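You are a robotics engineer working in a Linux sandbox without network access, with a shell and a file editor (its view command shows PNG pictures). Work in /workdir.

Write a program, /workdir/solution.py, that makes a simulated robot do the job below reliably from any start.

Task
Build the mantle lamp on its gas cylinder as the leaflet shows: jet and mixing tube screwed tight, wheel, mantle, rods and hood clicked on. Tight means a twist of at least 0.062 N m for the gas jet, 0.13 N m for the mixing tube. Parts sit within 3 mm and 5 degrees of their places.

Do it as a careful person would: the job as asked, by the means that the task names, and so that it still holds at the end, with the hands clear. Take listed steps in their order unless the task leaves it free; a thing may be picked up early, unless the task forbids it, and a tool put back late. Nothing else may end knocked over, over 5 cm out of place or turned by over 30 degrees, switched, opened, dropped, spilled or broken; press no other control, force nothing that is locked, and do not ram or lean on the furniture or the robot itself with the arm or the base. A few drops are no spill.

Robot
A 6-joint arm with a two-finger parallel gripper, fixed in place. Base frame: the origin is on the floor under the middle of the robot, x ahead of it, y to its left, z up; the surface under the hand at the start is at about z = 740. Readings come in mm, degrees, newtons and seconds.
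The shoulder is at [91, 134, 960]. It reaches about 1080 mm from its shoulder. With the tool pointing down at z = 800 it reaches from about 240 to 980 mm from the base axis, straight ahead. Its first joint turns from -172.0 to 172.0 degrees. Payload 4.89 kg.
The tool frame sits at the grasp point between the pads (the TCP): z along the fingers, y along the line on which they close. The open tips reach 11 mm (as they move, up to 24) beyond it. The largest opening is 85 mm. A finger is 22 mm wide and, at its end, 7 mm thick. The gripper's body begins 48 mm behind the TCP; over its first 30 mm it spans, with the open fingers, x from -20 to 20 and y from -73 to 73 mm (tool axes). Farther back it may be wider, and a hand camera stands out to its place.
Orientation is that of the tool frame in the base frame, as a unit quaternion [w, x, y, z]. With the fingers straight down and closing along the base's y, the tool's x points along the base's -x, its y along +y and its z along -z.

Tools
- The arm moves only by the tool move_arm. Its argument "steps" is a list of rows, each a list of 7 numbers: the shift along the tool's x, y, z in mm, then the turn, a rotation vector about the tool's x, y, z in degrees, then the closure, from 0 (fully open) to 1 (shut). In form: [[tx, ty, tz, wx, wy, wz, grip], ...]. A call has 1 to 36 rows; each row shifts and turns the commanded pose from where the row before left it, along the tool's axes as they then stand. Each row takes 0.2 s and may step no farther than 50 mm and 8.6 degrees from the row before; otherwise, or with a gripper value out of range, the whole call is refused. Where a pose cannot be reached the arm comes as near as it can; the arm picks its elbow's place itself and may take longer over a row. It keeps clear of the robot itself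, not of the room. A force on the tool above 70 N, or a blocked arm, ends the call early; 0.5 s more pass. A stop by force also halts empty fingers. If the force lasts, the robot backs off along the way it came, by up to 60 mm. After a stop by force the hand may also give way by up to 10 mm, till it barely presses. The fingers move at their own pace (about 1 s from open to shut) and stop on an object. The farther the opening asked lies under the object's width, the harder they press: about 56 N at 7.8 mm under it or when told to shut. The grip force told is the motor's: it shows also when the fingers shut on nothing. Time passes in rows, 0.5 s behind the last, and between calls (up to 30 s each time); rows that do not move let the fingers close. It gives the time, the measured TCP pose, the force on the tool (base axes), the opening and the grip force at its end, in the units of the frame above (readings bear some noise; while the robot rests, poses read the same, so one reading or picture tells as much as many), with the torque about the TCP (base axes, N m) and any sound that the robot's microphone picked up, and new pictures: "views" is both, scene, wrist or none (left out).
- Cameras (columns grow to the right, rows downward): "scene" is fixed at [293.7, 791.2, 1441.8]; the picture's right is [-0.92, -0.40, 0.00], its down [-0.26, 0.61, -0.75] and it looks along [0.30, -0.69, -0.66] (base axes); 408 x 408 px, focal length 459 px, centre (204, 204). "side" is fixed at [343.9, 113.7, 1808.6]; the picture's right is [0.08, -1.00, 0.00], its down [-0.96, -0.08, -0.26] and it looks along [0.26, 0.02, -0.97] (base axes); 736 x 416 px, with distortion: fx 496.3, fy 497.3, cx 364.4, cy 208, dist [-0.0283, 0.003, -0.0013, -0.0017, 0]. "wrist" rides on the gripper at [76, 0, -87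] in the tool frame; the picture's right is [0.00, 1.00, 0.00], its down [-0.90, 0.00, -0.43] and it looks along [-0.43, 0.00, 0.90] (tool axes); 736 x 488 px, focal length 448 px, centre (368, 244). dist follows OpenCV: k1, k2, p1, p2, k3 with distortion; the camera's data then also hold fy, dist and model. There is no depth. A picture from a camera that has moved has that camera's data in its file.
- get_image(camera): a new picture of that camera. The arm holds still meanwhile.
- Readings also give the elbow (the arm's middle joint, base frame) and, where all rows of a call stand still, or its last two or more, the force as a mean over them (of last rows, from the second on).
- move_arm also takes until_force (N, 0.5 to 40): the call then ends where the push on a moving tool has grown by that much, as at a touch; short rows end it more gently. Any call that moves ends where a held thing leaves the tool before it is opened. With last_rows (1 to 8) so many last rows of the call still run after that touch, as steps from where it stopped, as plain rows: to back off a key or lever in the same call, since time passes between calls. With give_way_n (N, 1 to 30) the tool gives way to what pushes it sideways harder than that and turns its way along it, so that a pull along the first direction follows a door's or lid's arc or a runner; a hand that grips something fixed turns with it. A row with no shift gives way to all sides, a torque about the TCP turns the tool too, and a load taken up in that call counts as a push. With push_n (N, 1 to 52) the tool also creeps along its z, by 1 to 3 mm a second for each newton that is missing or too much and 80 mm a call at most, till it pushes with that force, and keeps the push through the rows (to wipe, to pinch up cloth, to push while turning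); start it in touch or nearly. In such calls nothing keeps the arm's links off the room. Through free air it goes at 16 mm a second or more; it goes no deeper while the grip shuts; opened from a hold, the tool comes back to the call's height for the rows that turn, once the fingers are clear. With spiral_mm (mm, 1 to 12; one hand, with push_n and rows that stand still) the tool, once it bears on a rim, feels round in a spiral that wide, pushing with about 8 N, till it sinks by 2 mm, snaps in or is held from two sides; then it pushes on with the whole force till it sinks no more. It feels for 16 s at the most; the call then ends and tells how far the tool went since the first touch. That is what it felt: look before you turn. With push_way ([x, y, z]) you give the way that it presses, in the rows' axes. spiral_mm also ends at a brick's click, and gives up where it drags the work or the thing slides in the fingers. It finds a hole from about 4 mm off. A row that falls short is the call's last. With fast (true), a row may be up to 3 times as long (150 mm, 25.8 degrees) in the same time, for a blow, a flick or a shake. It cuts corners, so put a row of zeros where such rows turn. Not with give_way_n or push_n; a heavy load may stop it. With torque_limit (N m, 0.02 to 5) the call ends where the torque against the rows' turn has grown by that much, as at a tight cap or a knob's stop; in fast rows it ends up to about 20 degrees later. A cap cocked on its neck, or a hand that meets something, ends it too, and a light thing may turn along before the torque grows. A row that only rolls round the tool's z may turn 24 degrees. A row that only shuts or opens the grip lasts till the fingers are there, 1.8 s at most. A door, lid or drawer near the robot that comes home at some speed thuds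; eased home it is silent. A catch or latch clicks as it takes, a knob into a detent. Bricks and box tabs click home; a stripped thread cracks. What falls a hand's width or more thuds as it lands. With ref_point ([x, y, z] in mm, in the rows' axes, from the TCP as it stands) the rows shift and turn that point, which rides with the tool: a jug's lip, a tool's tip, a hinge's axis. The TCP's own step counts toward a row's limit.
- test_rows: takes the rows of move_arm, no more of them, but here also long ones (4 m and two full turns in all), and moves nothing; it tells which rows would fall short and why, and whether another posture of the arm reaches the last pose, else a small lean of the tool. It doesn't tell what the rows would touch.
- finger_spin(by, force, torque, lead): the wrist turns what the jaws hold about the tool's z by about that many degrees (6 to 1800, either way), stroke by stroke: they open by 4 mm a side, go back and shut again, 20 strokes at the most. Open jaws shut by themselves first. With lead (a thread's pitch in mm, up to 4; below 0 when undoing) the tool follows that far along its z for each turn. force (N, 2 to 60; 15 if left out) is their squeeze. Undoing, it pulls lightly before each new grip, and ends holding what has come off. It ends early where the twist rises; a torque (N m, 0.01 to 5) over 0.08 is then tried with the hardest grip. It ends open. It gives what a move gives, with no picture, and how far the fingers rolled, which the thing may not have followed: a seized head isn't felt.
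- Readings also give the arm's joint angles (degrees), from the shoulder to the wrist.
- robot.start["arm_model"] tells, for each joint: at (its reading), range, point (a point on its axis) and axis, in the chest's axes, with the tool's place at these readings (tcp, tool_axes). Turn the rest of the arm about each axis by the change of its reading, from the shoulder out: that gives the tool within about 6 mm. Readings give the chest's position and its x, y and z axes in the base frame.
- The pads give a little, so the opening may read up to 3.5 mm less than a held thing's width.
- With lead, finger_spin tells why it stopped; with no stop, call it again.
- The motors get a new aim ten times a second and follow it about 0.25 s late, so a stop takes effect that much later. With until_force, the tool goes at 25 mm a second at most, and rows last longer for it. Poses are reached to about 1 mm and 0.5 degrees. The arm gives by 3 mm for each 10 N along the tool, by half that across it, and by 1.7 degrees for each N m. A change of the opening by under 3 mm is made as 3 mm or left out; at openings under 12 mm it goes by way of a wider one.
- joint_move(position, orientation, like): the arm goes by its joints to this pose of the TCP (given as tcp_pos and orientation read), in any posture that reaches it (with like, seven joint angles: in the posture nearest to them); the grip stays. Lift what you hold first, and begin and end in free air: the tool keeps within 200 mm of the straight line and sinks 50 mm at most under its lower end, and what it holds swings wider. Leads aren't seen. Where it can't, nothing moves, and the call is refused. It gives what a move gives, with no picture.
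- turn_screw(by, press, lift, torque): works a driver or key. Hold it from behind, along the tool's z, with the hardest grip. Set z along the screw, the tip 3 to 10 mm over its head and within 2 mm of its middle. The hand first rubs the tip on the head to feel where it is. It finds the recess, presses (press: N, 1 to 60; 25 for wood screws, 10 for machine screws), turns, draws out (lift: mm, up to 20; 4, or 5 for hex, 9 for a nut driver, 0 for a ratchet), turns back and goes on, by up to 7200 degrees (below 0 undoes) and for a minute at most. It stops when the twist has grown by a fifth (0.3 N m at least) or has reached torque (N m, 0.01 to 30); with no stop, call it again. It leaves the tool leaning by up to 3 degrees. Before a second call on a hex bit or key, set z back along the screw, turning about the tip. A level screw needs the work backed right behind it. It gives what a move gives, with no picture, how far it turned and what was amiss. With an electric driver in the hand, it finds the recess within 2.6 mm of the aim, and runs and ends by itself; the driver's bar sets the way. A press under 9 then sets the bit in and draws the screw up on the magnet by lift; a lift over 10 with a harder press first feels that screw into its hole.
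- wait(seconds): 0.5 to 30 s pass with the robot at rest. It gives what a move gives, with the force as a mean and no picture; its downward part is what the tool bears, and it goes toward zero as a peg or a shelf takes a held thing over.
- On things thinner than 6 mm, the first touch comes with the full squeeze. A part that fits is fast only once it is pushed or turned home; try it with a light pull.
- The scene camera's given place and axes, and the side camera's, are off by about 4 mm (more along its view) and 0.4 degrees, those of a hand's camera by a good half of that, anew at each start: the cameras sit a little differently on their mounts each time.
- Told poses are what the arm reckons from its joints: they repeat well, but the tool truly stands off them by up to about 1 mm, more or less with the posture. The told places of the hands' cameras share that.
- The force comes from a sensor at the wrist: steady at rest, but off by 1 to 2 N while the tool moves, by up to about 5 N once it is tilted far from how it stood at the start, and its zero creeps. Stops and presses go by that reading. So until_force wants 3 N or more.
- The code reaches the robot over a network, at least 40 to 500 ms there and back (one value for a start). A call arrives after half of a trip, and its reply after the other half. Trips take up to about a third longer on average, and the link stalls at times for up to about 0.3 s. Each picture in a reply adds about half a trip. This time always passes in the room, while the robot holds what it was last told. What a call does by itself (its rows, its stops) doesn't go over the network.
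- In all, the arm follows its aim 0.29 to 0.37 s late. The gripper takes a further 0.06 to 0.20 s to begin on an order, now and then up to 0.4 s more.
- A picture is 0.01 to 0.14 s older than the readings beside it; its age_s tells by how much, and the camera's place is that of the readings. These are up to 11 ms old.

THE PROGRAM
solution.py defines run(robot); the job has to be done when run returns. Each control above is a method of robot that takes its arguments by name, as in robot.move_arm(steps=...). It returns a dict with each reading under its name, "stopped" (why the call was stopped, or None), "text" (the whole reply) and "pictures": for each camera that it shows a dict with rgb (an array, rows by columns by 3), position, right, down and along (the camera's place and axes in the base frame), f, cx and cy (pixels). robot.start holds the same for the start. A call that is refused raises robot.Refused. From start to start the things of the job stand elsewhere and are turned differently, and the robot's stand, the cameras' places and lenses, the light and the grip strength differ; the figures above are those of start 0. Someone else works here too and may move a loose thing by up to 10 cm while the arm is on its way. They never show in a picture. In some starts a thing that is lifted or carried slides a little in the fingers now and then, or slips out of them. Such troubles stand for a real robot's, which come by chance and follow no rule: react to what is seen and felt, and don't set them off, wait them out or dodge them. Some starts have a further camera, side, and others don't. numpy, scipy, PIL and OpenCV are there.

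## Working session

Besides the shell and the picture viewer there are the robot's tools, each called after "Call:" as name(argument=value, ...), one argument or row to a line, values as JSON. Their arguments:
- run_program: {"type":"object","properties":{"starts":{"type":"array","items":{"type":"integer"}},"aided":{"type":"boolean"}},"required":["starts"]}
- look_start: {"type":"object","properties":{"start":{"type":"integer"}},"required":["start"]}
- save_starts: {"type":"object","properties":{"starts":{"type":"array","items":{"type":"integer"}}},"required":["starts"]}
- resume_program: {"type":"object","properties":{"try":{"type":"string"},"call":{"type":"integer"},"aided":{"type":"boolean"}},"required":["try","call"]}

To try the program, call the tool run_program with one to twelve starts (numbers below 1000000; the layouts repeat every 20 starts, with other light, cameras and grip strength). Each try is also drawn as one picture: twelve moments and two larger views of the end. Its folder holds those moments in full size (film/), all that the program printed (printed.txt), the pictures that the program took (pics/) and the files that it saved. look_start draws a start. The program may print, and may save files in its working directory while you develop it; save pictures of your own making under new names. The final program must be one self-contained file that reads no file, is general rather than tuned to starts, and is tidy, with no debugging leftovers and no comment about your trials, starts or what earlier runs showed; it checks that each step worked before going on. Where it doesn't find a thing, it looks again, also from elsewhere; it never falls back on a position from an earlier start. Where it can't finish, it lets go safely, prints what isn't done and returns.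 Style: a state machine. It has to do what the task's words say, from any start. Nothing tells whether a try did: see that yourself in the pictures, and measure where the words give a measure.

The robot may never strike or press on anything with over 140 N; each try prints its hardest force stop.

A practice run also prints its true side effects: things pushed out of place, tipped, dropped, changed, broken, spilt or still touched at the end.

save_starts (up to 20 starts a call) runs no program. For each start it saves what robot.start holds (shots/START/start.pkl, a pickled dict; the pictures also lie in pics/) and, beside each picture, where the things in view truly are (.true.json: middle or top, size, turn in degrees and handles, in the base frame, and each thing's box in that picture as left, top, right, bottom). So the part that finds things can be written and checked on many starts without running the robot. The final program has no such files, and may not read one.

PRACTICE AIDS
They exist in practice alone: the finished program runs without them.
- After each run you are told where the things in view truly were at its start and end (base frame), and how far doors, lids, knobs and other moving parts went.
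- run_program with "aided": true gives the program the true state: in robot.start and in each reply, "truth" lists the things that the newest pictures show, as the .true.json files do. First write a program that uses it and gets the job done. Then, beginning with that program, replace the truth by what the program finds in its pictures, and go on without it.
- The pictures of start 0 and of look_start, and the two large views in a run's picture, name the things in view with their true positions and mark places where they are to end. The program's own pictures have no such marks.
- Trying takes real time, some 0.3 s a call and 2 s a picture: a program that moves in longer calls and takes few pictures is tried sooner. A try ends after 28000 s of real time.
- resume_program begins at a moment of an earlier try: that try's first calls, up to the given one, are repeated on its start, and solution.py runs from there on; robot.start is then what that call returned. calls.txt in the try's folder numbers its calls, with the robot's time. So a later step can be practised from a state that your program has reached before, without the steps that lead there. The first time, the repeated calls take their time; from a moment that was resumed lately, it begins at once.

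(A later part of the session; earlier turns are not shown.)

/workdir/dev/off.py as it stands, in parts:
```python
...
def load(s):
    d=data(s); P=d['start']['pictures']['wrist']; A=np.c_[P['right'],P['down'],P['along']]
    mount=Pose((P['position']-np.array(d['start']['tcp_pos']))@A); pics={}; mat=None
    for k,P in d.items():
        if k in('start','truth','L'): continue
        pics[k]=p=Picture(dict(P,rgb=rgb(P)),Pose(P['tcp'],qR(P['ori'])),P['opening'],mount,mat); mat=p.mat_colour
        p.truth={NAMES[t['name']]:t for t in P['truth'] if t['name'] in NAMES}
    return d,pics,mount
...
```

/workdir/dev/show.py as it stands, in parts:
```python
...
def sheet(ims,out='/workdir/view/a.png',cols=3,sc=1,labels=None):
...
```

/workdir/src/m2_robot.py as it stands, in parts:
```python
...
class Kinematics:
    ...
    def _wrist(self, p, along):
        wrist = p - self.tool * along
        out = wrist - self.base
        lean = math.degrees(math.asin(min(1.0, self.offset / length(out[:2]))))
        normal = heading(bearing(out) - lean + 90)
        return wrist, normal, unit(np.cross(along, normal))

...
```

```bash
cd /workdir && cat runs/032_start103/calls.txt | wc -l; sed -n 1,400p runs/032_start103/calls.txt | cut -c1-220 | awk 'NR>150' | head -150; ls runs/032_start103/ runs/032_start103/pics | head -150 | tr '\n' ' '
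```

```text
285
151 566.7 s move_arm
152 570.5 s move_arm
153 572.5 s move_arm
154 574.2 s move_arm
155 575.9 s move_arm
156 581.6 s move_arm
157 582.7 s move_arm
158 584.2 s move_arm
159 586.1 s move_arm
160 587.9 s move_arm
161 590.3 s move_arm
162 593.0 s move_arm
163 595.6 s move_arm
164 600.9 s move_arm
165 602.7 s move_arm
166 606.1 s move_arm
167 607.9 s move_arm
168 609.6 s move_arm
169 611.3 s move_arm
170 613.0 s move_arm
171 614.7 s move_arm
172 622.1 s move_arm
173 625.4 s move_arm
174 626.4 s move_arm
175 627.5 s move_arm
176 628.7 s move_arm
177 629.9 s move_arm
178 631.4 s move_arm
179 633.2 s move_arm
180 638.8 s move_arm
181 641.1 s move_arm
182 644.6 s move_arm
183 647.1 s move_arm
184 651.1 s move_arm
185 654.6 s move_arm
186 656.3 s move_arm
187 658.0 s move_arm
188 659.7 s move_arm
189 661.5 s move_arm
190 665.7 s move_arm
191 668.2 s move_arm
192 670.8 s move_arm
193 671.9 s move_arm
194 673.0 s move_arm
195 674.2 s move_arm
196 675.2 s move_arm
197 692.3 s move_arm
198 693.8 s move_arm
199 698.4 s move_arm
200 700.1 s move_arm
201 701.9 s move_arm
202 703.6 s move_arm
203 705.7 s move_arm
204 706.8 s move_arm
205 708.2 s move_arm
206 710.2 s move_arm
207 713.5 s move_arm
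208 716.1 s move_arm
209 721.0 s move_arm
210 723.9 s move_arm
211 726.8 s move_arm
212 729.1 s move_arm
213 732.2 s move_arm
214 735.1 s move_arm
215 755.2 s move_arm
216 757.6 s move_arm
217 763.5 s move_arm
218 766.6 s move_arm
219 769.7 s move_arm
220 772.2 s move_arm
221 775.2 s move_arm
222 778.3 s move_arm
223 798.1 s move_arm
224 800.8 s move_arm
225 807.4 s move_arm
226 810.9 s move_arm
227 814.4 s move_arm
228 816.9 s move_arm
229 820.5 s move_arm
230 824.0 s move_arm
231 849.3 s move_arm
232 851.7 s move_arm
233 856.6 s move_arm
234 859.6 s move_arm
235 862.7 s move_arm
236 865.0 s move_arm
237 868.2 s move_arm
238 871.2 s move_arm
239 889.4 s move_arm
240 891.9 s move_arm
241 895.8 s move_arm
242 898.9 s move_arm
243 901.8 s move_arm
244 904.1 s move_arm
245 907.1 s move_arm
246 910.2 s move_arm
247 929.2 s move_arm
248 931.7 s move_arm
249 938.5 s move_arm
250 942.0 s move_arm
251 945.6 s move_arm
252 948.2 s move_arm
253 952.0 s move_arm
254 955.5 s move_arm
255 981.2 s move_arm
256 983.7 s move_arm
257 988.4 s move_arm
258 991.4 s move_arm
259 994.5 s move_arm
260 996.8 s move_arm
261 999.9 s move_arm
262 1002.9 s move_arm
263 1020.9 s move_arm
264 1023.9 s move_arm
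265 1026.8 s move_arm
266 1029.1 s move_arm
267 1032.1 s move_arm
268 1035.2 s move_arm
269 1054.6 s move_arm
270 1057.3 s move_arm
271 1063.8 s move_arm
272 1067.3 s move_arm
273 1070.8 s move_arm
274 1073.5 s move_arm
275 1077.2 s move_arm
276 1080.6 s move_arm
277 1107.0 s move_arm
278 1109.4 s move_arm
279 1114.3 s move_arm
280 1117.3 s move_arm
281 1120.4 s move_arm
282 1122.7 s move_arm
283 1125.8 s move_arm
284 1128.6 s move_arm
285 1147.6 s move_arm
runs/032_start103/: calls.txt film film.png pics printed.txt solution.py  runs/032_start103/pics: 000_scene.json 000_scene.png 000_side.json 000_side.png 000_wrist.json 000_wrist.png 001_wrist.json 001_wrist.png 002_wrist.json 002_wrist.png 004_wrist.json 004_wrist.png 005_wrist.json 005_wrist.png 007_wrist.json 007_wrist.png 008_wrist.json 008_wrist.png 010_wrist.json 010_wrist.png 011_wrist.json 011_wrist.png 013_wrist.json 013_wrist.png 014_wrist.json 014_wrist.png 016_wrist.json 016_wrist.png 017_wrist.json 017_wrist.png 019_wrist.json 019_wrist.png 020_wrist.json 020_wrist.png 022_wrist.json 022_wrist.png 024_wrist.json 024_wrist.png 025_wrist.json 025_wrist.png 035_wrist.json 035_wrist.png 048_wrist.json 048_wrist.png 050_wrist.json 050_wrist.png 051_wrist.json 051_wrist.png 053_wrist.json 053_wrist.png 054_wrist.json 054_wrist.png 061_wrist.json 061_wrist.png 071_wrist.json 071_wrist.png 072_wrist.json 072_wrist.png 074_wrist.json 074_wrist.png 075_wrist.json 075_wrist.png 076_wrist.json 076_wrist.png 084_wrist.json 084_wrist.png 091_wrist.json 091_wrist.png 092_wrist.json 092_wrist.png 093_wrist.json 093_wrist.png 095_wrist.json 095_wrist.png 096_wrist.json 096_wrist.png 105_wrist.json 105_wrist.png 106_wrist.json 106_wrist.png 120_wrist.json 120_wrist.png 121_wrist.json 121_wrist.png 139_wrist.json 139_wrist.png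 141_wrist.json 141_wrist.png 142_wrist.json 142_wrist.png 151_wrist.json 151_wrist.png 159_wrist.json 159_wrist.png 160_wrist.json 160_wrist.png 177_wrist.json 177_wrist.png 178_wrist.json 178_wrist.png 179_wrist.json 179_wrist.png 190_wrist.json 190_wrist.png 199_wrist.json 199_wrist.png 200_wrist.json 200_wrist.png 201_wrist.json 201_wrist.png 202_wrist.json 202_wrist.png 203_wrist.json 203_wrist.png 212_wrist.json 212_wrist.png 220_wrist.json 220_wrist.png 221_wrist.json 221_wrist.png 222_wrist.json 222_wrist.png 223_wrist.json 223_wrist.png 225_wrist.json 225_wrist.png 231_wrist.json 231_wrist.png 232_wrist.json 232_wrist.png 249_wrist.json 249_wrist.png 250_wrist.json 250_wrist.png 251_wrist.json 251_wrist.png 252_wrist.json 252_wrist.png 253_wrist.json 253_wrist.png 254_wrist.json 
```

```bash
cd /workdir && cat src/m5_locate.py
```

```text
# ---------------------------------------------------------------------------------------------
# Seeing: from pictures to poses
# ---------------------------------------------------------------------------------------------

LEVEL = (1e-3, 1e-3)  # slack of a thing that cannot lean


def patches(pictures, colour, level, around, reach, keep=None, cell=2.0):
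    """The patches of a colour on a level plane, the largest first, each as points on its rim."""
    corner, cells = np.r_[around[:2] - reach, level], (int(2 * reach / cell),) * 2
    seen = sum(p.from_above(p.free.astype(np.float32), corner, cells, cell) for p in pictures)
    shown = sum(p.from_above(p.colour(colour) * p.free, corner, cells, cell) for p in pictures)
    mask = shown > 0.6 * np.maximum(seen, 0.5)
    if keep:
        mask[rows, columns] = keep(corner + cell * np.c_[columns, rows, 0 * rows])
    mask = cv2.morphologyEx(mask.astype(np.uint8), cv2.MORPH_OPEN, np.ones((4, 4), np.uint8))
    rims = sorted(cv2.findContours(mask, cv2.RETR_EXTERNAL, cv2.CHAIN_APPROX_SIMPLE)[0], key=cv2.contourArea)
    return [(corner[:2] + cell * rim[:, 0]).astype(np.float32) for rim in reversed(rims)]


def oblong(rim, level, facing):
    """The pose of the box around a rim, y along its long side and x roughly as facing; and its size."""
    middle, size, yaw = cv2.minAreaRect(rim)
    short = heading(yaw + (90 if size[0] > size[1] else 0))
    return Pose((*middle, level), turn(bearing(short * np.sign(short @ facing)) * Z)), np.sort(size)


def locate_cylinder(pictures, rough):
    """The cylinder's pose: its place from its colour, its turn from its spindle."""
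    _, point = spot(pictures[-1], "cylinder", rough.p[2], rough.p, 90)
    tank = fit(pictures, SHAPES["tank"], Pose((*point[:2], rough.p[2])), (30, 30, 30, *LEVEL, 1e-3),
               reaches=(24, 16, 8, 5), colour="blue").pose
    fits = [fit(pictures, SHAPES["cylinder"], tank @ Pose(R=turn(yaw * Z)), (5, 5, 10, *LEVEL, 10), (), (12, 8, 5, 3))
            for yaw in range(0, 360, 10)]
    return max(fits, key=lambda found: found.score).pose


def locate_board(pictures, lamp):
    """The pose of the board's top, from the green mat on it."""
    rims = [rim for rim in patches(pictures, "green", lamp.p[2], lamp.p, 560) if cv2.contourArea(rim) > 3000]
    if not rims:
        raise Trouble("the mat was not found")
    pose, size = oblong(np.concatenate(rims), lamp.p[2], lamp.R[:, 0])
    found = fit(pictures, SHAPES["mat"], pose, (20, 20, 1e-3, *LEVEL, 3), reaches=(12, 7, 4), colour="green")
    if np.abs(size - 2 * BOARD.half[:2]).max() > 40 or found.score < 0.25:
        raise Trouble("the board was not seen as a whole")
    return found.pose


def locate_rack(pictures, board):
    """The pose of the wooden rack that the rods stand in."""
    shape = SHAPES["rack"]

    def on_board(points):
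        return distance_to_box(board.inner(points)[:, :2], BOARD.half[:2]) < -15

    for rim in patches(pictures, "wood", board.p[2] + shape.height, board.p, 420, on_board):
        pose, size = oblong(rim, board.p[2], board.R[:, 0])
        if np.abs(size - 2 * shape.half[:2]).max() < 25:
            return fit(pictures, shape, pose, (10, 10, 1e-3, *LEVEL, 5), reaches=(10, 6, 4, 2)).pose
    raise Trouble("the rack of the rods was not found")


def locate_leaflet(pictures, board):
    """The leaflet leans away from the board, so the near side of its white patch is its foot."""
    def off_board(points):
        return board.inner(points)[:, 0] > BOARD.half[0]

    table = board.p[2] - BOARD.height
    rims = patches(pictures, "paper", table, board.p, 620, off_board)
    if not rims or cv2.contourArea(rims[0]) < 8000:
        return None
    hull = cv2.approxPolyDP(cv2.convexHull(rims[0]), 5, True)[:, 0]
    hull = board.inner(np.c_[hull, np.full(len(hull), table)])
    sides = [(a, b) for a, b in zip(hull, np.roll(hull, -1, axis=0)) if a[1] - b[1] > 2 * abs(a[0] - b[0])]
    if not sides:
        return None
    a, b = max(sides, key=lambda side: side[0][1] - side[1][1])
    return board @ Pose((a + b) / 2, turn((bearing(a - b) - 90) * Z))


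def rack_holes(rack):
    return [rack @ Pose((0, y, 0)) for y in (-60, -20, 20, 60)]


def masking_things(bench, name):
    """The known things that could be taken for this one."""
    alike = [kind for kind, look in LOOKS.items() if look.colour == LOOKS[kind_of(name)].colour]
    unlike = (name, "glass", "rack") if kind_of(name) == "rod" else (name, "glass")
    return [thing for other, thing in bench.things.items()
            if other not in unlike and (thing.radius > 55 or kind_of(other) in alike)]


def sightings(pictures, bench, name, around, reach):
    """The places where the thing may be, the likeliest first; each as (score, point, picture) per picture."""
    kind, known = kind_of(name), masking_things(bench, name)
    found = [(*spot(picture, kind, bench.board.p[2], around, reach, known), picture) for picture in pictures]
    found = sorted((f for f in found if f[0] >= LOOKS[kind].least), key=lambda f: -f[0])
    places = []
    while found:
        places.append([f for f in found if length(f[1] - found[0][1]) < 30])
        found = [f for f in found if length(f[1] - found[0][1]) >= 30]
    return places


def meeting_point(place):
    """Where the lines of sight to a thing meet."""
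    normal, target = 0.01 * np.eye(3), 0.01 * place[0][1]
    for _, point, picture in place:
        sight = unit(point - picture.eye.p)
        square = np.eye(3) - np.outer(sight, sight)
        normal, target = normal + square, target + square @ point
    return np.linalg.solve(normal, target)


def hanging(shape, point, rotation):
    """The pose of a shape with its middle at the point."""
    return Pose(point - rotation @ shape.middle, rotation)


def resting(shape, point, ground, rotation):
    """The pose of a shape that rests on level ground, with its middle over the point."""
    lowest = ((shape.corners - shape.middle) @ rotation.T)[:, 2].min()
    return hanging(shape, vector(*point[:2], ground - lowest), rotation)


def at_rest(kind, pose, ground):
    """The pose in which a thing comes to rest when it is let go."""
    tilt = min(LOOKS[kind].rests, key=lambda rest: abs(rest - angle(pose.axis, Z)))
    axis = turn(bearing(pose.axis) * Z) @ turn(tilt * Y) @ Z
    return resting(SHAPES[kind], pose.outer(SHAPES[kind].middle), ground, swing(pose.axis, axis) @ pose.R)


RESTING_SLACK = (15, 15, 0.3, *LEVEL, 40)
FREE_SLACK = (15, 15, 10, 25, 25, 40)
GOOD_FIT = 0.55


def attitudes(tilts):
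    return [turn(yaw * Z) @ turn(tilt * Y) for tilt in tilts for yaw in (range(0, 360, 30) if tilt % 180 else (0,))]


def likely_poses(bench, kind, point):
    """How a thing may lie there, each with its slack: at rest, or tipped over the board's edge."""
    shape, turns, mat = SHAPES[kind], attitudes(LOOKS[kind].rests), bench.board.p[2]
    inside = bench.edge_distance(point)
    grounds = [mat] * (inside > -6) + [mat - BOARD.height] * (inside < 0)
    found = [(resting(shape, point, ground, rotation), RESTING_SLACK) for ground in grounds for rotation in turns]
    if -length(shape.half) < inside < 0.5 * length(shape.half) + 4 and kind != "glass":
        inward = unit(vector(*(bench.edge_distance(point + step) - inside for step in (X, Y)), 0))
        middle = vector(*point[:2], mat - 5 + shape.half.min())
        found += [(hanging(shape, middle, turn(lean * np.cross(inward, Z)) @ rotation), FREE_SLACK)
                  for lean in ((12,) if shape.half.max() > 30 else (22, 48)) for rotation in turns]
    return found


def tumbled_poses(kind, point):
    """How a thing may lie that is propped on another."""
    tilts = (0, 20) if SHAPES[kind].half[0] > 30 else (0, 30, 60, 90, 120, 150)
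    return [(hanging(SHAPES[kind], point, rotation), FREE_SLACK) for rotation in attitudes(tilts)]


def best_fit(pictures, kind, candidates, screens):
    """Fits each candidate to the thing's colour, then the best of them to its edges."""
    shape = SHAPES[kind]
    rough = []
    for pose, slack in candidates:
        found = Fit(pose, 0.0, 0.0)
        if kind != "glass":
            found = fit(pictures, shape, pose, slack, screens, (16, 10, 6, 4), LOOKS[kind].colour)
        rough.append((found.score + 0.06 * (slack is RESTING_SLACK), found, slack))
    rough.sort(key=lambda entry: -entry[0])
    if kind == "rod":  # its gleam has stronger edges than its outline
        return rough[0][1]
    fine = [(merit, fit(pictures, shape, found.pose @ Pose(R=turn(yaw * Z)), slack, screens, (6, 4, 3, 2, 2)))
            for merit, found, slack in rough[:8] for yaw in range(0, 90, 6 if kind == "dish" else 90)]
    return max(fine, key=lambda entry: entry[1].score + 0.5 * entry[0])[1]


def both_ends(kind, pose):
    """A pose, and the same turned end for end."""
    return pose, pose @ Pose(2 * SHAPES[kind].middle, turn(180 * X))


def hole_first(pictures, pose):
    """The wheel's pose, turned end for end if need be so that its hole is at its lower end.

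    The end without the hole is evenly shaded.
    """
    ends = both_ends("wheel", pose)
    index, picture = max(itertools.product((0, 1), pictures),
                         key=lambda view: unit(ends[view[0]].p - view[1].eye.p) @ ends[view[0]].axis)
    disc = np.concatenate([circle(radius, 0, 16) for radius in (1, 2.5, 4, 5.5)])
    at = picture.pixels(ends[index].outer(disc)).astype(np.float32)
    shade = np.log(cv2.remap(picture.rgb[..., 0], at[None, :, 0], at[None, :, 1], cv2.INTER_LINEAR)[0] + 4)
    even = (disc + Z) @ np.linalg.lstsq(disc + Z, shade, rcond=None)[0]
    return ends[index if np.std(shade - even) > 0.045 else 1 - index]


def right_way_round(pictures, kind, pose):
    """Settles which end is which, where the outline doesn't tell."""
    if kind in ("ring", "sleeve"):
        return max(both_ends(kind, pose), key=lambda end: end.axis[2])
    return hole_first(pictures, pose) if kind == "wheel" else pose


def locate_lying(pictures, bench, name, around, reach):
    """The pose of a thing that lies within reach of a point, or None if the pictures don't show it."""
    kind, screens, results = kind_of(name), bench.screens(name), []
    for place in sightings(pictures, bench, name, around, reach)[:3]:
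        seen = pictures if kind == "rod" else [picture for _, _, picture in place]
        point = meeting_point(place)
        found = best_fit(seen, kind, likely_poses(bench, kind, point), screens)
        if found.score < 0.7 and len(place) > 1 and kind != "glass":
            tumbled = best_fit(seen, kind, tumbled_poses(kind, point), screens)
            found = tumbled if tumbled.score > found.score + 0.1 else found
        if found.score >= GOOD_FIT:
            results.append((found.score + place[0][0], right_way_round(seen, kind, found.pose)))
    return max(results, key=lambda entry: entry[0])[1] if results else None


def locate_rod(pictures, bench, name, around, reach):
    """A rod stands in its hole, has fallen with its foot toward where that was, or is stuck in the hole's mouth."""
    shape, screens = SHAPES["rod"], bench.screens(name)
    hole = rack_holes(bench.things["rack"].pose)[int(name[-1])]
    upright = fit(pictures, shape, hole, (3, 3, 0.3, 1, 1, 1e-3), screens, (5, 4, 3, 2, 2))
    if upright.score >= GOOD_FIT:
        return upright.pose
    fallen = locate_lying(pictures, bench, name, around, reach)
    if fallen:
        foot = bench.things[name].pose.p if name in bench.things else hole.p
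        return min(both_ends("rod", fallen), key=lambda end: length(end.p - foot))
    stuck = max((fit(pictures, shape, hole @ Pose(20 * Z, rotation), (2, 2, 6, 8, 8, 1e-3), screens, (10, 7, 5, 3, 2))
                 for rotation in attitudes((10, 22))), key=lambda found: found.score)
    return stuck.pose if stuck.score >= GOOD_FIT else None


def locate(pictures, bench, name, around, reach):
    """The pose of a loose thing, or None."""
    return (locate_rod if kind_of(name) == "rod" else locate_lying)(pictures, bench, name, around, reach)


def follow_moved(pictures, bench, name):
    """Notes a thing's new place if the pictures show it near its old one, but not there."""
    middle = bench.things[name].middle
    places = sightings(pictures, bench, name, middle, 110)
    if places and all(length((meeting_point(place) - middle)[:2]) > 20 for place in places):
        pose = locate(pictures, bench, name, middle, 110)
        if pose:
            bench.put(name, pose)


def follow_lamp(pictures, bench):
    """Notes the cylinder's new place if pushing the wheel on has moved it."""
    found = fit(pictures, SHAPES["valve"], bench.lamp, (3, 3, 1e-3, *LEVEL, 3), bench.screens("cylinder"))
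    if found.score >= 0.5 and length(found.pose.p - bench.lamp.p) > 0.7:
        bench.put("wheel", found.pose @ bench.lamp.inverse() @ bench.things["wheel"].pose)
        bench.put("cylinder", found.pose)


def locate_seated(pictures, bench, name):
    """The fit of a part that was set on the lamp. The jet may have turned on its own."""
    thing = bench.things[name]
    starts = [thing.pose @ Pose(R=turn(yaw * Z)) for yaw in ((0, 15, 30, 45) if name == "jet" else (0,))]
    fits = [fit(pictures, thing.shape, start, (3, 3, 3, 5, 5, 8), bench.screens(name), (6, 4, 3, 2, 2))
            for start in starts]
    return max(fits, key=lambda found: found.score)


def locate_in_hand(picture, shape, held):
    """A held part's pose in the tool frame: as it was, unless the picture shows that it has slid.

    Between the pads it can shift along the tool's x or z, or turn about its y.
    """
    pads = (tip_reach(picture.opening) - 6) * Z
    starts = [held] + [held.shifted(by * way) for by in (-5, -3, 3, 5) for way in (X, Z)]
    starts += [held.turned(turn(by * Y), pads) for by in (-9, -6, -3, 3, 6, 9)]
    results = []
    for start in starts:
        found = fit([picture], shape, picture.tool @ start, (0.12, 0.02, 0.12, 0.02, 0.5, 0.02), (), (6, 4, 3, 2),
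                    axes=picture.tool.R)
        pose = picture.tool.inverse() @ found.pose
        slide = math.hypot(length(pose.outer(held.inner(pads)) - pads), angle(pose.axis, held.axis) / 2)
        results.append((found.score - 0.025 * slide, slide, pose))
    _, slide, pose = max(results, key=lambda entry: entry[0])
    return pose if slide > 1.4 else held
```

```bash
cd /workdir && cat src/m6_plan.py
```

```text
# ---------------------------------------------------------------------------------------------
# The steps of the leaflet, and how each part is held
# ---------------------------------------------------------------------------------------------

# slant: of the tool against the part's axis. along, sink, aside: where the middle of the finger
# tips lies, up the axis, beyond it and beside it. width: of the part there. opening: to approach it.
Grip = namedtuple("Grip", "slant along sink aside width opening")
GRIPS = {
    "wheel": [Grip(75, 10, 9.0, 0, 28.6, 45), Grip(90, 11.1, 11.0, 0, 28.6, 45), Grip(55, 10, 5.5, 0, 28.6, 45)],
    "dish": [Grip(0, 5.0, 0, 0, 76.5, 85), Grip(6, 5.6, 0, 0, 76.5, 85), Grip(12, 6.4, 0, 0, 76.5, 85)],
    "ring": [Grip(0, 1.6, 0, 0, 31.8, 46), Grip(20, 5, 0, 0, 31.8, 46)],
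    "jet": [Grip(45, 4.2, -3.5, 0, 11.5, 22), Grip(60, 5.7, -1.2, 0, 11.5, 22), Grip(0, 8.5, 0, 0, 11.5, 22)],
    "tube": [Grip(0, 5, 0, 0, 25.7, 40), Grip(53, 23.6, 0.2, 0, 17.9, 34), Grip(75, 26, 3.2, 0, 17.9, 34)],
    "sleeve": [Grip(0, 2, 0, 0, 24.6, 38), Grip(20, 5.2, 0, 0, 24.6, 38), Grip(45, 3, 2, 0, 24.6, 38)],
    "mantle": [Grip(60, 2.5, 4.5, 0, 24.9, 42), Grip(48, -1.2, 0.6, 0, 24.9, 42), Grip(75, 4.5, 5.5, 0, 24.9, 42)],
    "rod": [Grip(0, 66, 0, 0, 6.9, 20), Grip(20, 68, 4, 0, 6.9, 20), Grip(75, 70, 3, 0, 6.9, 20),
            Grip(90, 72, 3.2, 0, 6.9, 20), Grip(78, 72, 1.2, 0, 6.9, 20), Grip(68, 72, -0.7, 0, 6.9, 20)],
    "glass": [Grip(0, 72, 0, 40.3, 4.0, 18)],
    "hood": [Grip(0, 24.5, 0, 0, 19.8, 36), Grip(20, 27.8, 0, 0, 19.8, 36)],
}

# seat: the part's height over the mat in the finished lamp. travel: how far it goes on from where
# it first meets the lamp. click: the hardest push for a part that clicks. thread, torque, turning:
# for a part that is screwed, how far it goes in, the twist it gets and the grip to give it with.
Step = namedtuple("Step", "name seat travel click thread torque turning", defaults=(0, 0, 0, None))
STEPS = [
    Step("wheel", 70.1, 12, click=45),
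    Step("dish", 122, 28),
    Step("ring", 129.2, 21),
    Step("jet", 142.2, 8, thread=3, torque=0.11, turning=Grip(0, 9.3, 0, 0, 11.5, 22)),
    Step("tube", 139.1, 23, thread=3, torque=0.22, turning=Grip(0, 5.9, 0, 0, 25.7, 36)),
    Step("sleeve", 152.5, 31),
    Step("mantle", 175.2, 8, click=48),
    *(Step(f"rod {k}", 126, 10, click=48) for k in range(4)),
    Step("glass", 126, 97),
    Step("hood", 215, 8, click=62),
]
THREAD_PITCH = 1.0
APPROACH = 55.0  # the straight way of the open fingers to a part
HOVER = 9.0  # how far from the lamp a carried part halts
TIPPING = 65.0  # the turn that lets an overturned part topple


def seat_of(step, bench):
    """The part's pose in the finished lamp."""
    if step.name == "wheel":
        return bench.lamp @ SPINDLE @ Pose(step.seat * Z)
    if kind_of(step.name) == "rod":
        socket = bench.things["dish"].pose.outer(SOCKETS[int(step.name[-1])])
        return Pose((*socket[:2], bench.lamp.p[2] + step.seat))
    return bench.lamp @ Pose(step.seat * Z)


def tool_on_part(grip, roll, side):
    """The tool's pose in the part's frame; side tells on which side the camera is."""
    along = vector(math.sin(math.radians(grip.slant)), 0, -math.cos(math.radians(grip.slant)))
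    tips = vector(grip.sink, grip.aside, grip.along)
    axes = np.c_[np.cross(side * Y, along), side * Y, along]
    return Pose(R=turn(roll * Z)) @ Pose(tips - along * tip_reach(grip.width), axes)


def stance(yaw, pitch=0):
    """The tool pointing down, pitched away from its camera and turned about the vertical."""
    return turn(yaw * Z) @ turn(-pitch * Y) @ POINTING_DOWN


def backed_off(tool, by):
    return tool.shifted(-by * tool.axis)


Choice = namedtuple("Choice", "cost grip tool")


def cheapest(choices, surcharge):
    """The choice that costs the least with its surcharge, which is costly to reckon; or None."""
    best = Choice(math.inf, None, None)
    for choice in sorted(choices, key=lambda choice: choice.cost):
        if choice.cost >= best.cost - 0.2:
            break
        best = min(best, choice._replace(cost=choice.cost + surcharge(choice)), key=lambda choice: choice.cost)
    return best if best.tool else None


def wrist_cost(bench, tool):
    posture = bench.kinematics.posture(tool)
    return (posture.roll / 150) ** 2 if posture else math.inf


def room_cost(bench, way, opening, cloud, least):
    """What it costs to come near things along a way; infinite under the least gaps."""
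    tips = rest = FAR
    for pose in way:
        tips, rest = np.minimum((tips, rest), bench.gaps(pose, opening, cloud))
        if tips < least.tips or rest < least.rest:
            return math.inf
    return max(0, 8 - tips) / 4 + max(0, 18 - rest) / 6


def picking_cost(bench, tool, grip, cloud):
    """What it costs to take a part with the tool in that pose: for nearness to things, and for earlier failures."""
    way = [backed_off(tool, by) for by in np.linspace(0, APPROACH, 5)] + [tool.shifted(Z * by) for by in (20, 40)]
    stages = [(tool, grip.width)] + [(pose, grip.opening) for pose in way[:2]]

    def scrapes(margin):
        return any(bench.ground_gap(pose, opening, margin=margin) < -0.6 for pose, opening in stages)

    if tool.axis[2] > -0.45 or scrapes(1.0) or bench.gaps(tool, grip.width, cloud).tips < 1:
        return math.inf
    failures = sum(length(tool.p - failed.p) < 12 and angle(tool.axis, failed.axis) < 10
                   and abs(tool.R[:, 1] @ failed.R[:, 1]) > 0.97 for failed in bench.failed_grips)
    return 4 * scrapes(2.4) + 3 * failures + room_cost(bench, way, grip.opening, cloud, Gaps(2.5, 5))


def plan_placing(bench, step, grip, held):
    """The tool's pose with the held part in its seat, turned so as to leave the most room."""
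    seat, cloud = seat_of(step, bench), bench.cloud(without=(step.name,))
    rolls = range(0, 360, 90 if step.name == "dish" else 15)
    tools = [seat @ Pose(R=turn(roll * Z)) @ held.inverse() for roll in rolls]
    choices = [Choice(wrist_cost(bench, tool) + angle(tool.axis, -Z) / 30, grip, tool) for tool in tools]

    def surcharge(choice):
        way = [choice.tool.shifted(seat.axis * by) for by in np.linspace(step.thread, step.travel + HOVER, 3)]
        way += [backed_off(way[0], by) for by in (25, APPROACH)] + [way[-1].shifted(15 * Z)]
        return room_cost(bench, way, grip.opening, cloud, Gaps(0, 3))

    return cheapest(choices, surcharge)


def plan_picking(bench, step):
    """A grip that serves both to take the part and to set it on."""
    kind, part, cloud = kind_of(step.name), bench.things[step.name].pose, bench.cloud(without=(step.name,))
    rolls = np.arange(0, 360, {"dish": 90, "wheel": 45}.get(kind, 15))
    if angle(part.axis, Z) > 5 and kind not in ("dish", "wheel"):
        rolls = rolls + bearing(-part.R[2])
    choices = []
    for (rank, grip), side in itertools.product(enumerate(GRIPS[kind]), (1, -1)):
        placing = plan_placing(bench, step, grip, tool_on_part(grip, 0, side).inverse())
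        for tool in (part @ tool_on_part(grip, roll, side) for roll in rolls if placing):
            aslant = 6 * abs(tool.R[2, 1]) if grip.slant else 0
            choices.append(Choice(rank + placing.cost + wrist_cost(bench, tool) + aslant, grip, tool))
    return cheapest(choices, lambda choice: picking_cost(bench, choice.tool, choice.grip, cloud))


def is_overturned(kind, pose):
    """Whether a part rests so that each grip for its seat would have to come from too low."""
    return min(abs(angle(pose.axis, Z) - grip.slant) for grip in GRIPS[kind]) > 62


def tipping(kind, pose, axes):
    """The rotation, about the line on which the fingers close, that lets an overturned part topple."""
    return turn(TIPPING * is_overturned(kind, pose) * axes[:, 1])


def plan_shifting(bench, name):
    """A grip that merely serves to lift a small part out of a tight place, or to tip it over."""
    kind, thing, cloud = kind_of(name), bench.things[name], bench.cloud(without=(name,))
    overturned = is_overturned(kind, thing.pose)
    corners = thing.pose.outer(thing.shape.corners) - thing.middle
    choices = []
    for skew, lean in itertools.product(range(0, 360, 10), (20, 10, 40) if overturned else (0, 20, -20, 40, -40)):
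        axes = stance(bearing(thing.pose.axis) + skew, lean)
        tipped = thing.pose.turned(tipping(kind, thing.pose, axes), thing.middle)
        if overturned and is_overturned(kind, at_rest(kind, tipped, bench.level)):
            continue
        sideways = corners @ axes[:, 1]
        width = np.ptp(sideways)
        askew = abs((skew + 45) % 90 - 45) * length(thing.pose.axis[:2])
        cost = askew / 6 + abs(lean - 20 * overturned) / 20 + width / 30 + wrist_cost(bench, Pose(thing.middle, axes))
        for room, off, lift in itertools.product((9, 6), (0, 3, -3, 5, -5, 7, -7, 9, -9), (0, 1.5, 3, 6, 10)):
            depth = (corners[:, 2].min() + 0.7 + lift + PAD_HALF * abs(axes[2, 0]) - off * axes[2, 0]) / axes[2, 2]
            tips = vector(off, sideways.min() + width / 2, depth - tip_reach(min(width, 30)))
            if width < 52 and 1 < depth < 25:
                choices.append(Choice(cost + (9 - room) / 3 + abs(off) / 3 + lift / 2 + 6 / depth,
                                      Grip(0, 0, 0, 0, width, width + room), Pose(thing.middle + axes @ tips, axes)))
    return cheapest(choices, lambda choice: picking_cost(bench, choice.tool, choice.grip, cloud))


def plan_laying_aside(bench, step, choice):
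    """The tool's pose that lays a part, taken by that choice, on a free place where it can be picked."""
    kind, thing, cloud = kind_of(step.name), bench.things[step.name], bench.cloud(without=(step.name,))
    load = Thing(thing.shape, choice.tool.inverse() @ thing.pose)
    origin = bench.board.p
    aloft = choice.tool.turned(tipping(kind, thing.pose, choice.tool.R), thing.middle)
    aloft = aloft.shifted(origin + 100 * Z - thing.middle)
    touching = aloft.shifted(-Z * bench.ground_gap(aloft, choice.grip.width, load))
    choices = []
    for x, y in itertools.product(range(-120, 121, 40), range(-320, 321, 40)):
        place = bench.board.outer(vector(x, y, 0))
        room = np.linalg.norm(cloud[::3, :2] - place[:2], axis=1).min() - thing.radius
        cost = 0.08 * length(place - thing.middle) + 0.1 * abs(length(place[:2]) - 620) - min(room, 80)
        for yaw in (0, 90, -90, 180) if room > 15 else ():
            tool = touching.turned(turn(yaw * Z), origin).shifted(place - origin)
            choices.append(Choice((cost + abs(yaw) / 30) / 10 + wrist_cost(bench, tool), choice.grip, tool))

    def surcharge(aside):
        way = [backed_off(aside.tool, by) for by in np.linspace(0, APPROACH, 4)]
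        cost = room_cost(bench, way, aside.grip.opening, cloud, Gaps(5, 8))
        if cost == math.inf:
            return cost
        picking = plan_picking(bench.supposing(step.name, at_rest(kind, aside.tool @ load.pose, bench.level)), step)
        return cost + (max(0, picking.cost - 4) if picking else 12)

    return cheapest(sorted(choices, key=lambda aside: aside.cost)[:30], surcharge)
```

```bash
cd /workdir && ls runs/032_start103/pics | grep png | tr '\n' ' '; echo; ls runs/032_start103/film; cat dev/build.py; cat dev/trace.py; cat dev/show.py
```

```text
000_scene.png 000_side.png 000_wrist.png 001_wrist.png 002_wrist.png 004_wrist.png 005_wrist.png 007_wrist.png 008_wrist.png 010_wrist.png 011_wrist.png 013_wrist.png 014_wrist.png 016_wrist.png 017_wrist.png 019_wrist.png 020_wrist.png 022_wrist.png 024_wrist.png 025_wrist.png 035_wrist.png 048_wrist.png 050_wrist.png 051_wrist.png 053_wrist.png 054_wrist.png 061_wrist.png 071_wrist.png 072_wrist.png 074_wrist.png 075_wrist.png 076_wrist.png 084_wrist.png 091_wrist.png 092_wrist.png 093_wrist.png 095_wrist.png 096_wrist.png 105_wrist.png 106_wrist.png 120_wrist.png 121_wrist.png 139_wrist.png 141_wrist.png 142_wrist.png 151_wrist.png 159_wrist.png 160_wrist.png 177_wrist.png 178_wrist.png 179_wrist.png 190_wrist.png 199_wrist.png 200_wrist.png 201_wrist.png 202_wrist.png 203_wrist.png 212_wrist.png 220_wrist.png 221_wrist.png 222_wrist.png 223_wrist.png 225_wrist.png 231_wrist.png 232_wrist.png 249_wrist.png 250_wrist.png 251_wrist.png 252_wrist.png 253_wrist.png 254_wrist.png 256_wrist.png 257_wrist.png 258_wrist.png 259_wrist.png 260_wrist.png 261_wrist.png 262_wrist.png 264_wrist.png 265_wrist.png 266_wrist.png 267_wrist.png 268_wrist.png 269_wrist.png 270_wrist.png 272_wrist.png 273_wrist.png 274_wrist.png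 275_wrist.png 276_wrist.png 277_wrist.png 278_wrist.png 280_wrist.png 281_wrist.png 282_wrist.png 283_wrist.png 284_wrist.png 285_wrist.png 286_wrist.png 287_wrist.png 288_wrist.png 289_wrist.png 291_wrist.png 292_wrist.png 293_wrist.png 294_wrist.png 295_wrist.png 296_wrist.png 297_wrist.png 298_wrist.png 299_wrist.png 300_wrist.png 302_wrist.png 303_wrist.png 304_wrist.png 305_wrist.png 306_wrist.png 307_wrist.png 308_wrist.png 309_wrist.png 310_wrist.png 312_wrist.png 313_wrist.png 314_wrist.png 315_wrist.png 316_wrist.png 317_wrist.png 318_wrist.png 319_wrist.png 321_wrist.png 322_wrist.png 323_wrist.png 324_wrist.png 325_wrist.png 326_wrist.png 327_wrist.png 328_wrist.png 329_wrist.png 331_wrist.png 332_wrist.png 333_wrist.png 334_wrist.png 335_wrist.png 
00_0s.png
01_42s.png
02_71s.png
03_104s.png
04_141s.png
05_206s.png
06_260s.png
07_485s.png
08_613s.png
09_857s.png
10_1003s.png
11_1148s.png
#!/usr/bin/env python3
"""build.py [final | resume RUNDIR CALL] [hook file]"""
import sys,glob,pickle,base64
src=''.join(open(f).read() for f in sorted(glob.glob('/workdir/src/m*.py'))); a=sys.argv[1:]
if a[:1]!=['final']:
    src+=open('/workdir/dev/trace.py').read()
    if a[:1]==['resume']:
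        ev=pickle.load(open(f'/workdir/runs/{a[1]}/events.pkl','rb')); e=[e for e in ev if e['kind']=='state' and e['n']==int(a[2])][0]
        st=[e for e in ev if e['kind']=='start'][0]
        src+='\nRESUME=%r\n'%base64.b64encode(pickle.dumps(dict(start=st['start'],wrist=st['wrist'],snap=e['snap'],n=e['n'],state=e['state']))); print(e['state'],e['step']); a=a[3:]
    if a: src+=open(a[0]).read()
compile(src,'solution.py','exec'); open('/workdir/solution.py','w').write(src); print(len(src.split('\n')),'lines')


# ======================= development trace (not part of the final program) =======================
import pickle, base64, traceback
np.set_printoptions(suppress=True,linewidth=200,precision=1)
NAMES={'gas jet':'jet','mixing tube':'tube','lamp mantle':'mantle','air sleeve':'sleeve','spacer ring':'ring','lamp dish':'dish','lamp glass':'glass','lamp hood':'hood','valve wheel':'wheel','guard rod':'rod','gas cylinder':'cylinder'}
STD={'stopped','text','time','tcp_pos','orientation','wrist_force','moment','gripper_width','grip_force','joint angles','elbow',"joints allow a turn about the tool's z of",'chest position','chest axes','truth','pictures','mean force','stopped in row'}
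EV=[]; LOG=open('log.txt','w'); RESUME=None; HOOK=None
def log(*a): print(*a,file=LOG,flush=True)
class Spy:
    def __init__(s,r): s._r=r; s.start=r.start; s.Refused=r.Refused; s.n=0
    def __getattr__(s,name):
        f=getattr(s._r,name)
        def call(**k):
            r=f(**k); s.n+=1
            if name in('get_image','test_rows'): return r
            extra=[x[:170] for x in r['text'].split('\n') if x.split(':')[0] not in STD and not x.startswith(('mean force','stopped in row','truth','{','[',' '))]
            o={a:b for a,b in k.items() if a not in('steps','views','push_way')}
            log(f"  {s.n} t{r['time']:.0f} {name[:4]}{len(k.get('steps',()))} {o or ''} p{np.array(r['tcp_pos'])} F{np.array(r['wrist_force'])} w{r['gripper_width']}",'PIC' if r.get('pictures') else '',('STOP '+r['stopped'][:150]) if r['stopped'] else '',*extra)
            return r
        return call
def P2(p): return (p.p.copy(),p.R.copy())
def snapshot(job):
    b,h=job.bench,job.hand
    return dict(things={n:P2(t.pose) for n,t in b.things.items()},board=b.board and P2(b.board),mount=h.mount and P2(h.mount),camera=P2(h.camera),mat=h.mat_colour,steps=[s.name for s in job.steps],
                load=h.load and P2(h.load.pose),grasp=h.grasp and (h.grasp.name,P2(h.grasp.tool),h.grasp.width,h.grasp.opening),released=job.released and P2(job.released),plan=job.plan and (tuple(job.plan.grip),P2(job.plan.tool)),aim=P2(job.arm.aim),closure=job.arm.closure,
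                turns=dict(job.turns))
def restore(job,s):
    b,h=job.bench,job.hand
    for n,p in s['things'].items(): b.put(n,Pose(*p))
    b.board=Pose(*s['board']); h.mount=Pose(*s['mount']); h.camera=Pose(*s['camera']); h.mat_colour=s['mat']; job.steps=[t for t in STEPS if t.name in s['steps']]
    h.load=s['load'] and Thing(SHAPES[kind_of(job.step.name)],Pose(*s['load'])); g=s.get('grasp'); h.grasp=g and Grasp(g[0],Pose(*g[1]),*g[2:]); job.released=s.get('released') and Pose(*s['released']); job.plan=s['plan'] and Choice(0,Grip(*s['plan'][0]),Pose(*s['plan'][1]))
    job.arm.aim=Pose(*s['aim']); job.arm.closure=s['closure']; job.turns.update(s.get('turns',{}))
def run(robot):
    spy=Spy(robot)
    if RESUME:
        R=pickle.loads(base64.b64decode(RESUME)); now=robot.start; spy.start=dict(R['start'],pictures={'wrist':R['wrist']}); job=Job(spy); job.arm.note(now); restore(job,R['snap']); spy.n=R['n']
    else:
        job=Job(spy); EV.append(dict(kind='start',start={k:v for k,v in robot.start.items() if k not in('pictures','truth')},wrist={k:v for k,v in robot.start['pictures']['wrist'].items() if k!='rgb'}))
    cur=[None]; pic0=Hand.picture
    def picture(self):
        p=pic0(self); import sys
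        tr=[dict(t,name=NAMES.get(t['name'],t['name'])) for t in self.arm.reply.get('truth') or []]
        EV.append(dict(kind='pic',n=spy.n,state=cur[0],step=job.step.name,by=sys._getframe(1).f_code.co_name,tool=P2(p.tool),opening=p.opening,truth=tr,snap=snapshot(job)))
        mine=[t for t in tr if t['name']==kind_of(job.step.name)]
        if mine and (self.load or job.step.name in job.bench.things):
            m=self.arm.pose.outer(self.load.middle) if self.load else job.bench.things[job.step.name].middle
            t=min(mine,key=lambda t:length(np.array(t['centre'])-m)); log('    truth',t['centre'],'tilt',t['tilt'],'yaw',t['yaw'],'truth-belief',np.array(t['centre'])-m)
        return p
    Hand.picture=picture
    def logged(name):
        f0=getattr(Hand,name)
        def f(self,*a,**k):
            old=self.load; r=f0(self,*a,**k)
            if name=='has_load_slid':
                if r: log('    SLID',self.load.middle-old.middle,round(turn_of(self.load.pose.R@old.pose.R.T)[1],1))
            elif self.load: log(f'    after {name} h={self.height(a[0]):.1f}')
            return r
        setattr(Hand,name,f)
    for n_ in('lower','feel','press','has_load_slid'): logged(n_)
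    G=globals(); ls0,fm0=locate_seated,follow_moved
    def ls(pictures,bench,name):
        f=ls0(pictures,bench,name); t=bench.things[name]; log(f'    check {f.score:.2f}',f.pose.outer(t.shape.middle)-t.middle,round(angle(f.pose.axis,t.pose.axis),1)); return f
    def fm(pictures,bench,name):
        t=bench.things[name]; fm0(pictures,bench,name)
        if bench.things[name] is not t: log('    MOVED',name,t.middle,bench.things[name].middle)
    G['locate_seated'],G['follow_moved']=ls,fm
    for st in State:
        if st is State.DONE: continue
        def wrap(f,st=st):
            def g():
                cur[0]=st.name; log(f'{st.name} {job.step.name} (call {spy.n})',(job.plan.grip.slant,np.round(job.plan.tool.R[:,0],1),round(job.plan.cost,1)) if st is State.PICK else '')
                EV.append(dict(kind='state',n=spy.n,state=st.name,step=job.step.name,snap=snapshot(job)))
                try: return f()
                except Trouble as e: log('TROUBLE',e); raise
            return g
        setattr(job,st.name.lower(),wrap(getattr(job,st.name.lower())))
    try:
        if HOOK: HOOK(job)
        elif RESUME: job.run(State[R['state']])
        else: job.run()
    except Exception: print(traceback.format_exc()[-900:]); log(traceback.format_exc())
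    finally:
        pickle.dump(EV,open('events.pkl','wb')); print('t',job.arm.reply['time'],'calls',spy.n,'left',len(job.steps))
import pickle,cv2,numpy as np,sys,glob
from PIL import Image
def data(s):
    d=pickle.load(open(sorted(glob.glob(f'/workdir/runs/*_start{s}/data.pkl'))[-1],'rb'))
    L=np.array(d['L'] if 'L' in d else d['truth']['gas cylinder']['centre'],float); d['L']=np.array([round(L[0],-1),round(L[1],-1),751.]); return d
def rgb(P): return cv2.imdecode(P['rgb'],1) if P['rgb'].ndim<3 else P['rgb']
def sheet(ims,out='/workdir/view/a.png',cols=3,sc=1,labels=None):
    ims=[cv2.resize(np.ascontiguousarray(i),None,fx=sc,fy=sc,interpolation=cv2.INTER_AREA if sc<1 else cv2.INTER_CUBIC) for i in ims]
    h=max(i.shape[0] for i in ims); w=max(i.shape[1] for i in ims)
    W=np.zeros((h*((len(ims)+cols-1)//cols),w*cols,3),np.uint8)
    for k,i in enumerate(ims):
        if i.ndim==2: i=np.dstack([i]*3)
        if labels: cv2.putText(i,str(labels[k]),(2,11),0,0.4,(255,255,0),1)
        W[h*(k//cols):h*(k//cols)+i.shape[0],w*(k%cols):w*(k%cols)+i.shape[1]]=i
    Image.fromarray(W).save(out)
```

View /workdir/runs/032_start103/film.png

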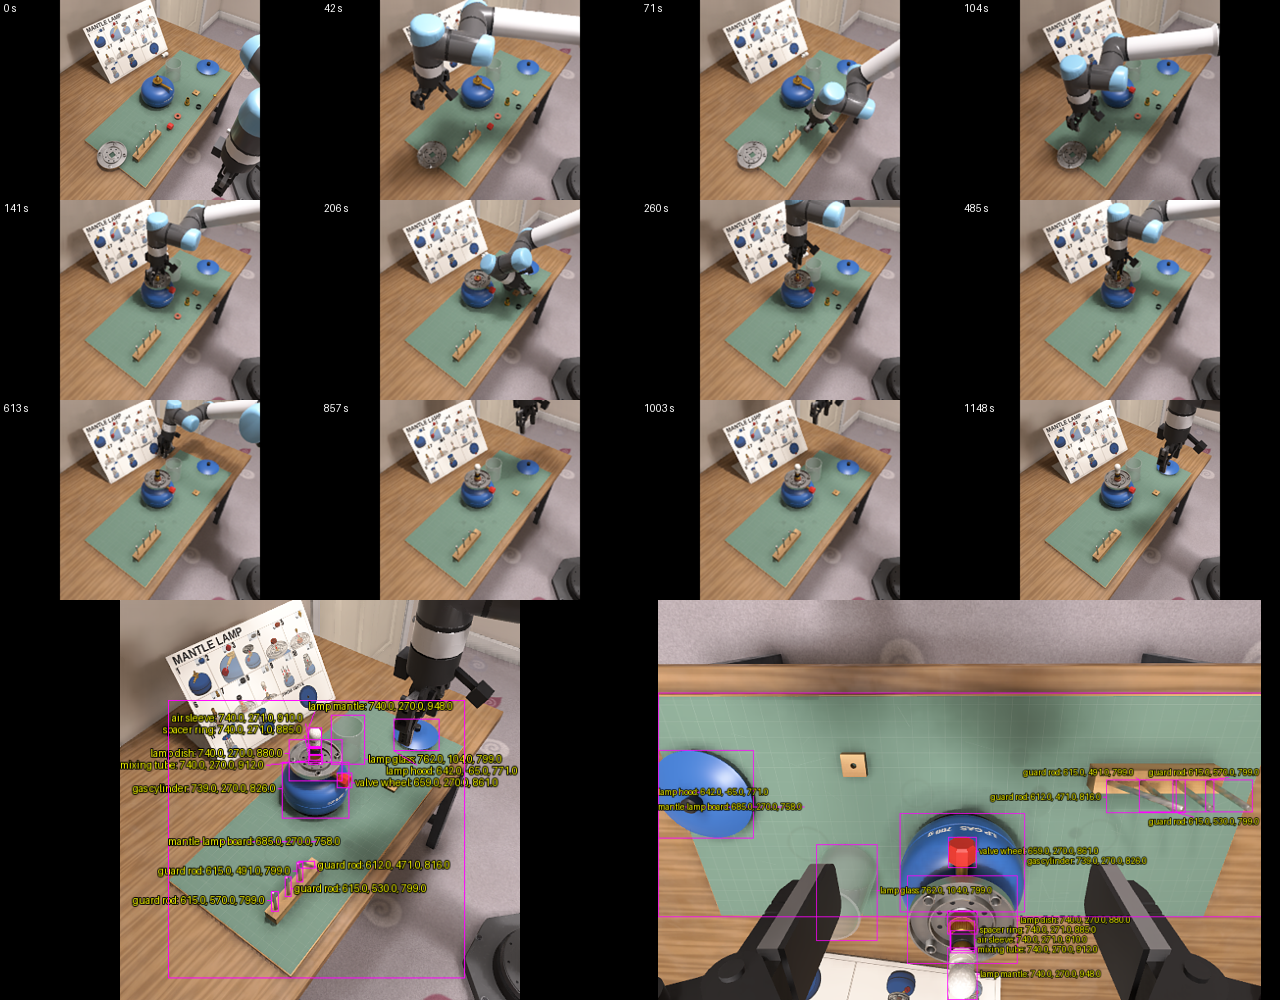

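```bash
cd /workdir/dev && python - <<'E'
from show import *
import json
ns=[220,221,222,223,225,231,232,249,250]
ims=[np.array(Image.open(f'/workdir/runs/032_start103/pics/{n:03d}_wrist.png').convert('RGB')) for n in ns]
sheet(ims,cols=3,sc=0.75,labels=ns)
for n in ns:
    j=json.load(open(f'/workdir/runs/032_start103/pics/{n:03d}_wrist.json')); print(n,{k:j[k] for k in j if k in('position','along','time')})
E
```

```text
220 {'position': [635.0, 347.1, 1099.0], 'along': [0.6495, 0.0027, -0.7603]}
221 {'position': [634.5, 193.1, 1098.6], 'along': [0.6502, 0.0006, -0.7597]}
222 {'position': [540.5, 542.4, 1005.0], 'along': [0.4337, -0.0005, -0.9011]}
223 {'position': [540.0, 358.7, 1007.6], 'along': [0.4241, -0.0044, -0.9055]}
225 {'position': [593.3, 377.2, 982.9], 'along': [0.1189, 0.4143, -0.9024]}
231 {'position': [701.2, 285.9, 1074.0], 'along': [0.4201, 0.1091, -0.9009]}
232 {'position': [710.0, 288.1, 1078.9], 'along': [0.3484, 0.0963, -0.9324]}
249 {'position': [541.1, 545.1, 1031.7], 'along': [0.4313, 0.0028, -0.9022]}
250 {'position': [541.4, 358.9, 1031.5], 'along': [0.4317, 0.0065, -0.9021]}
```

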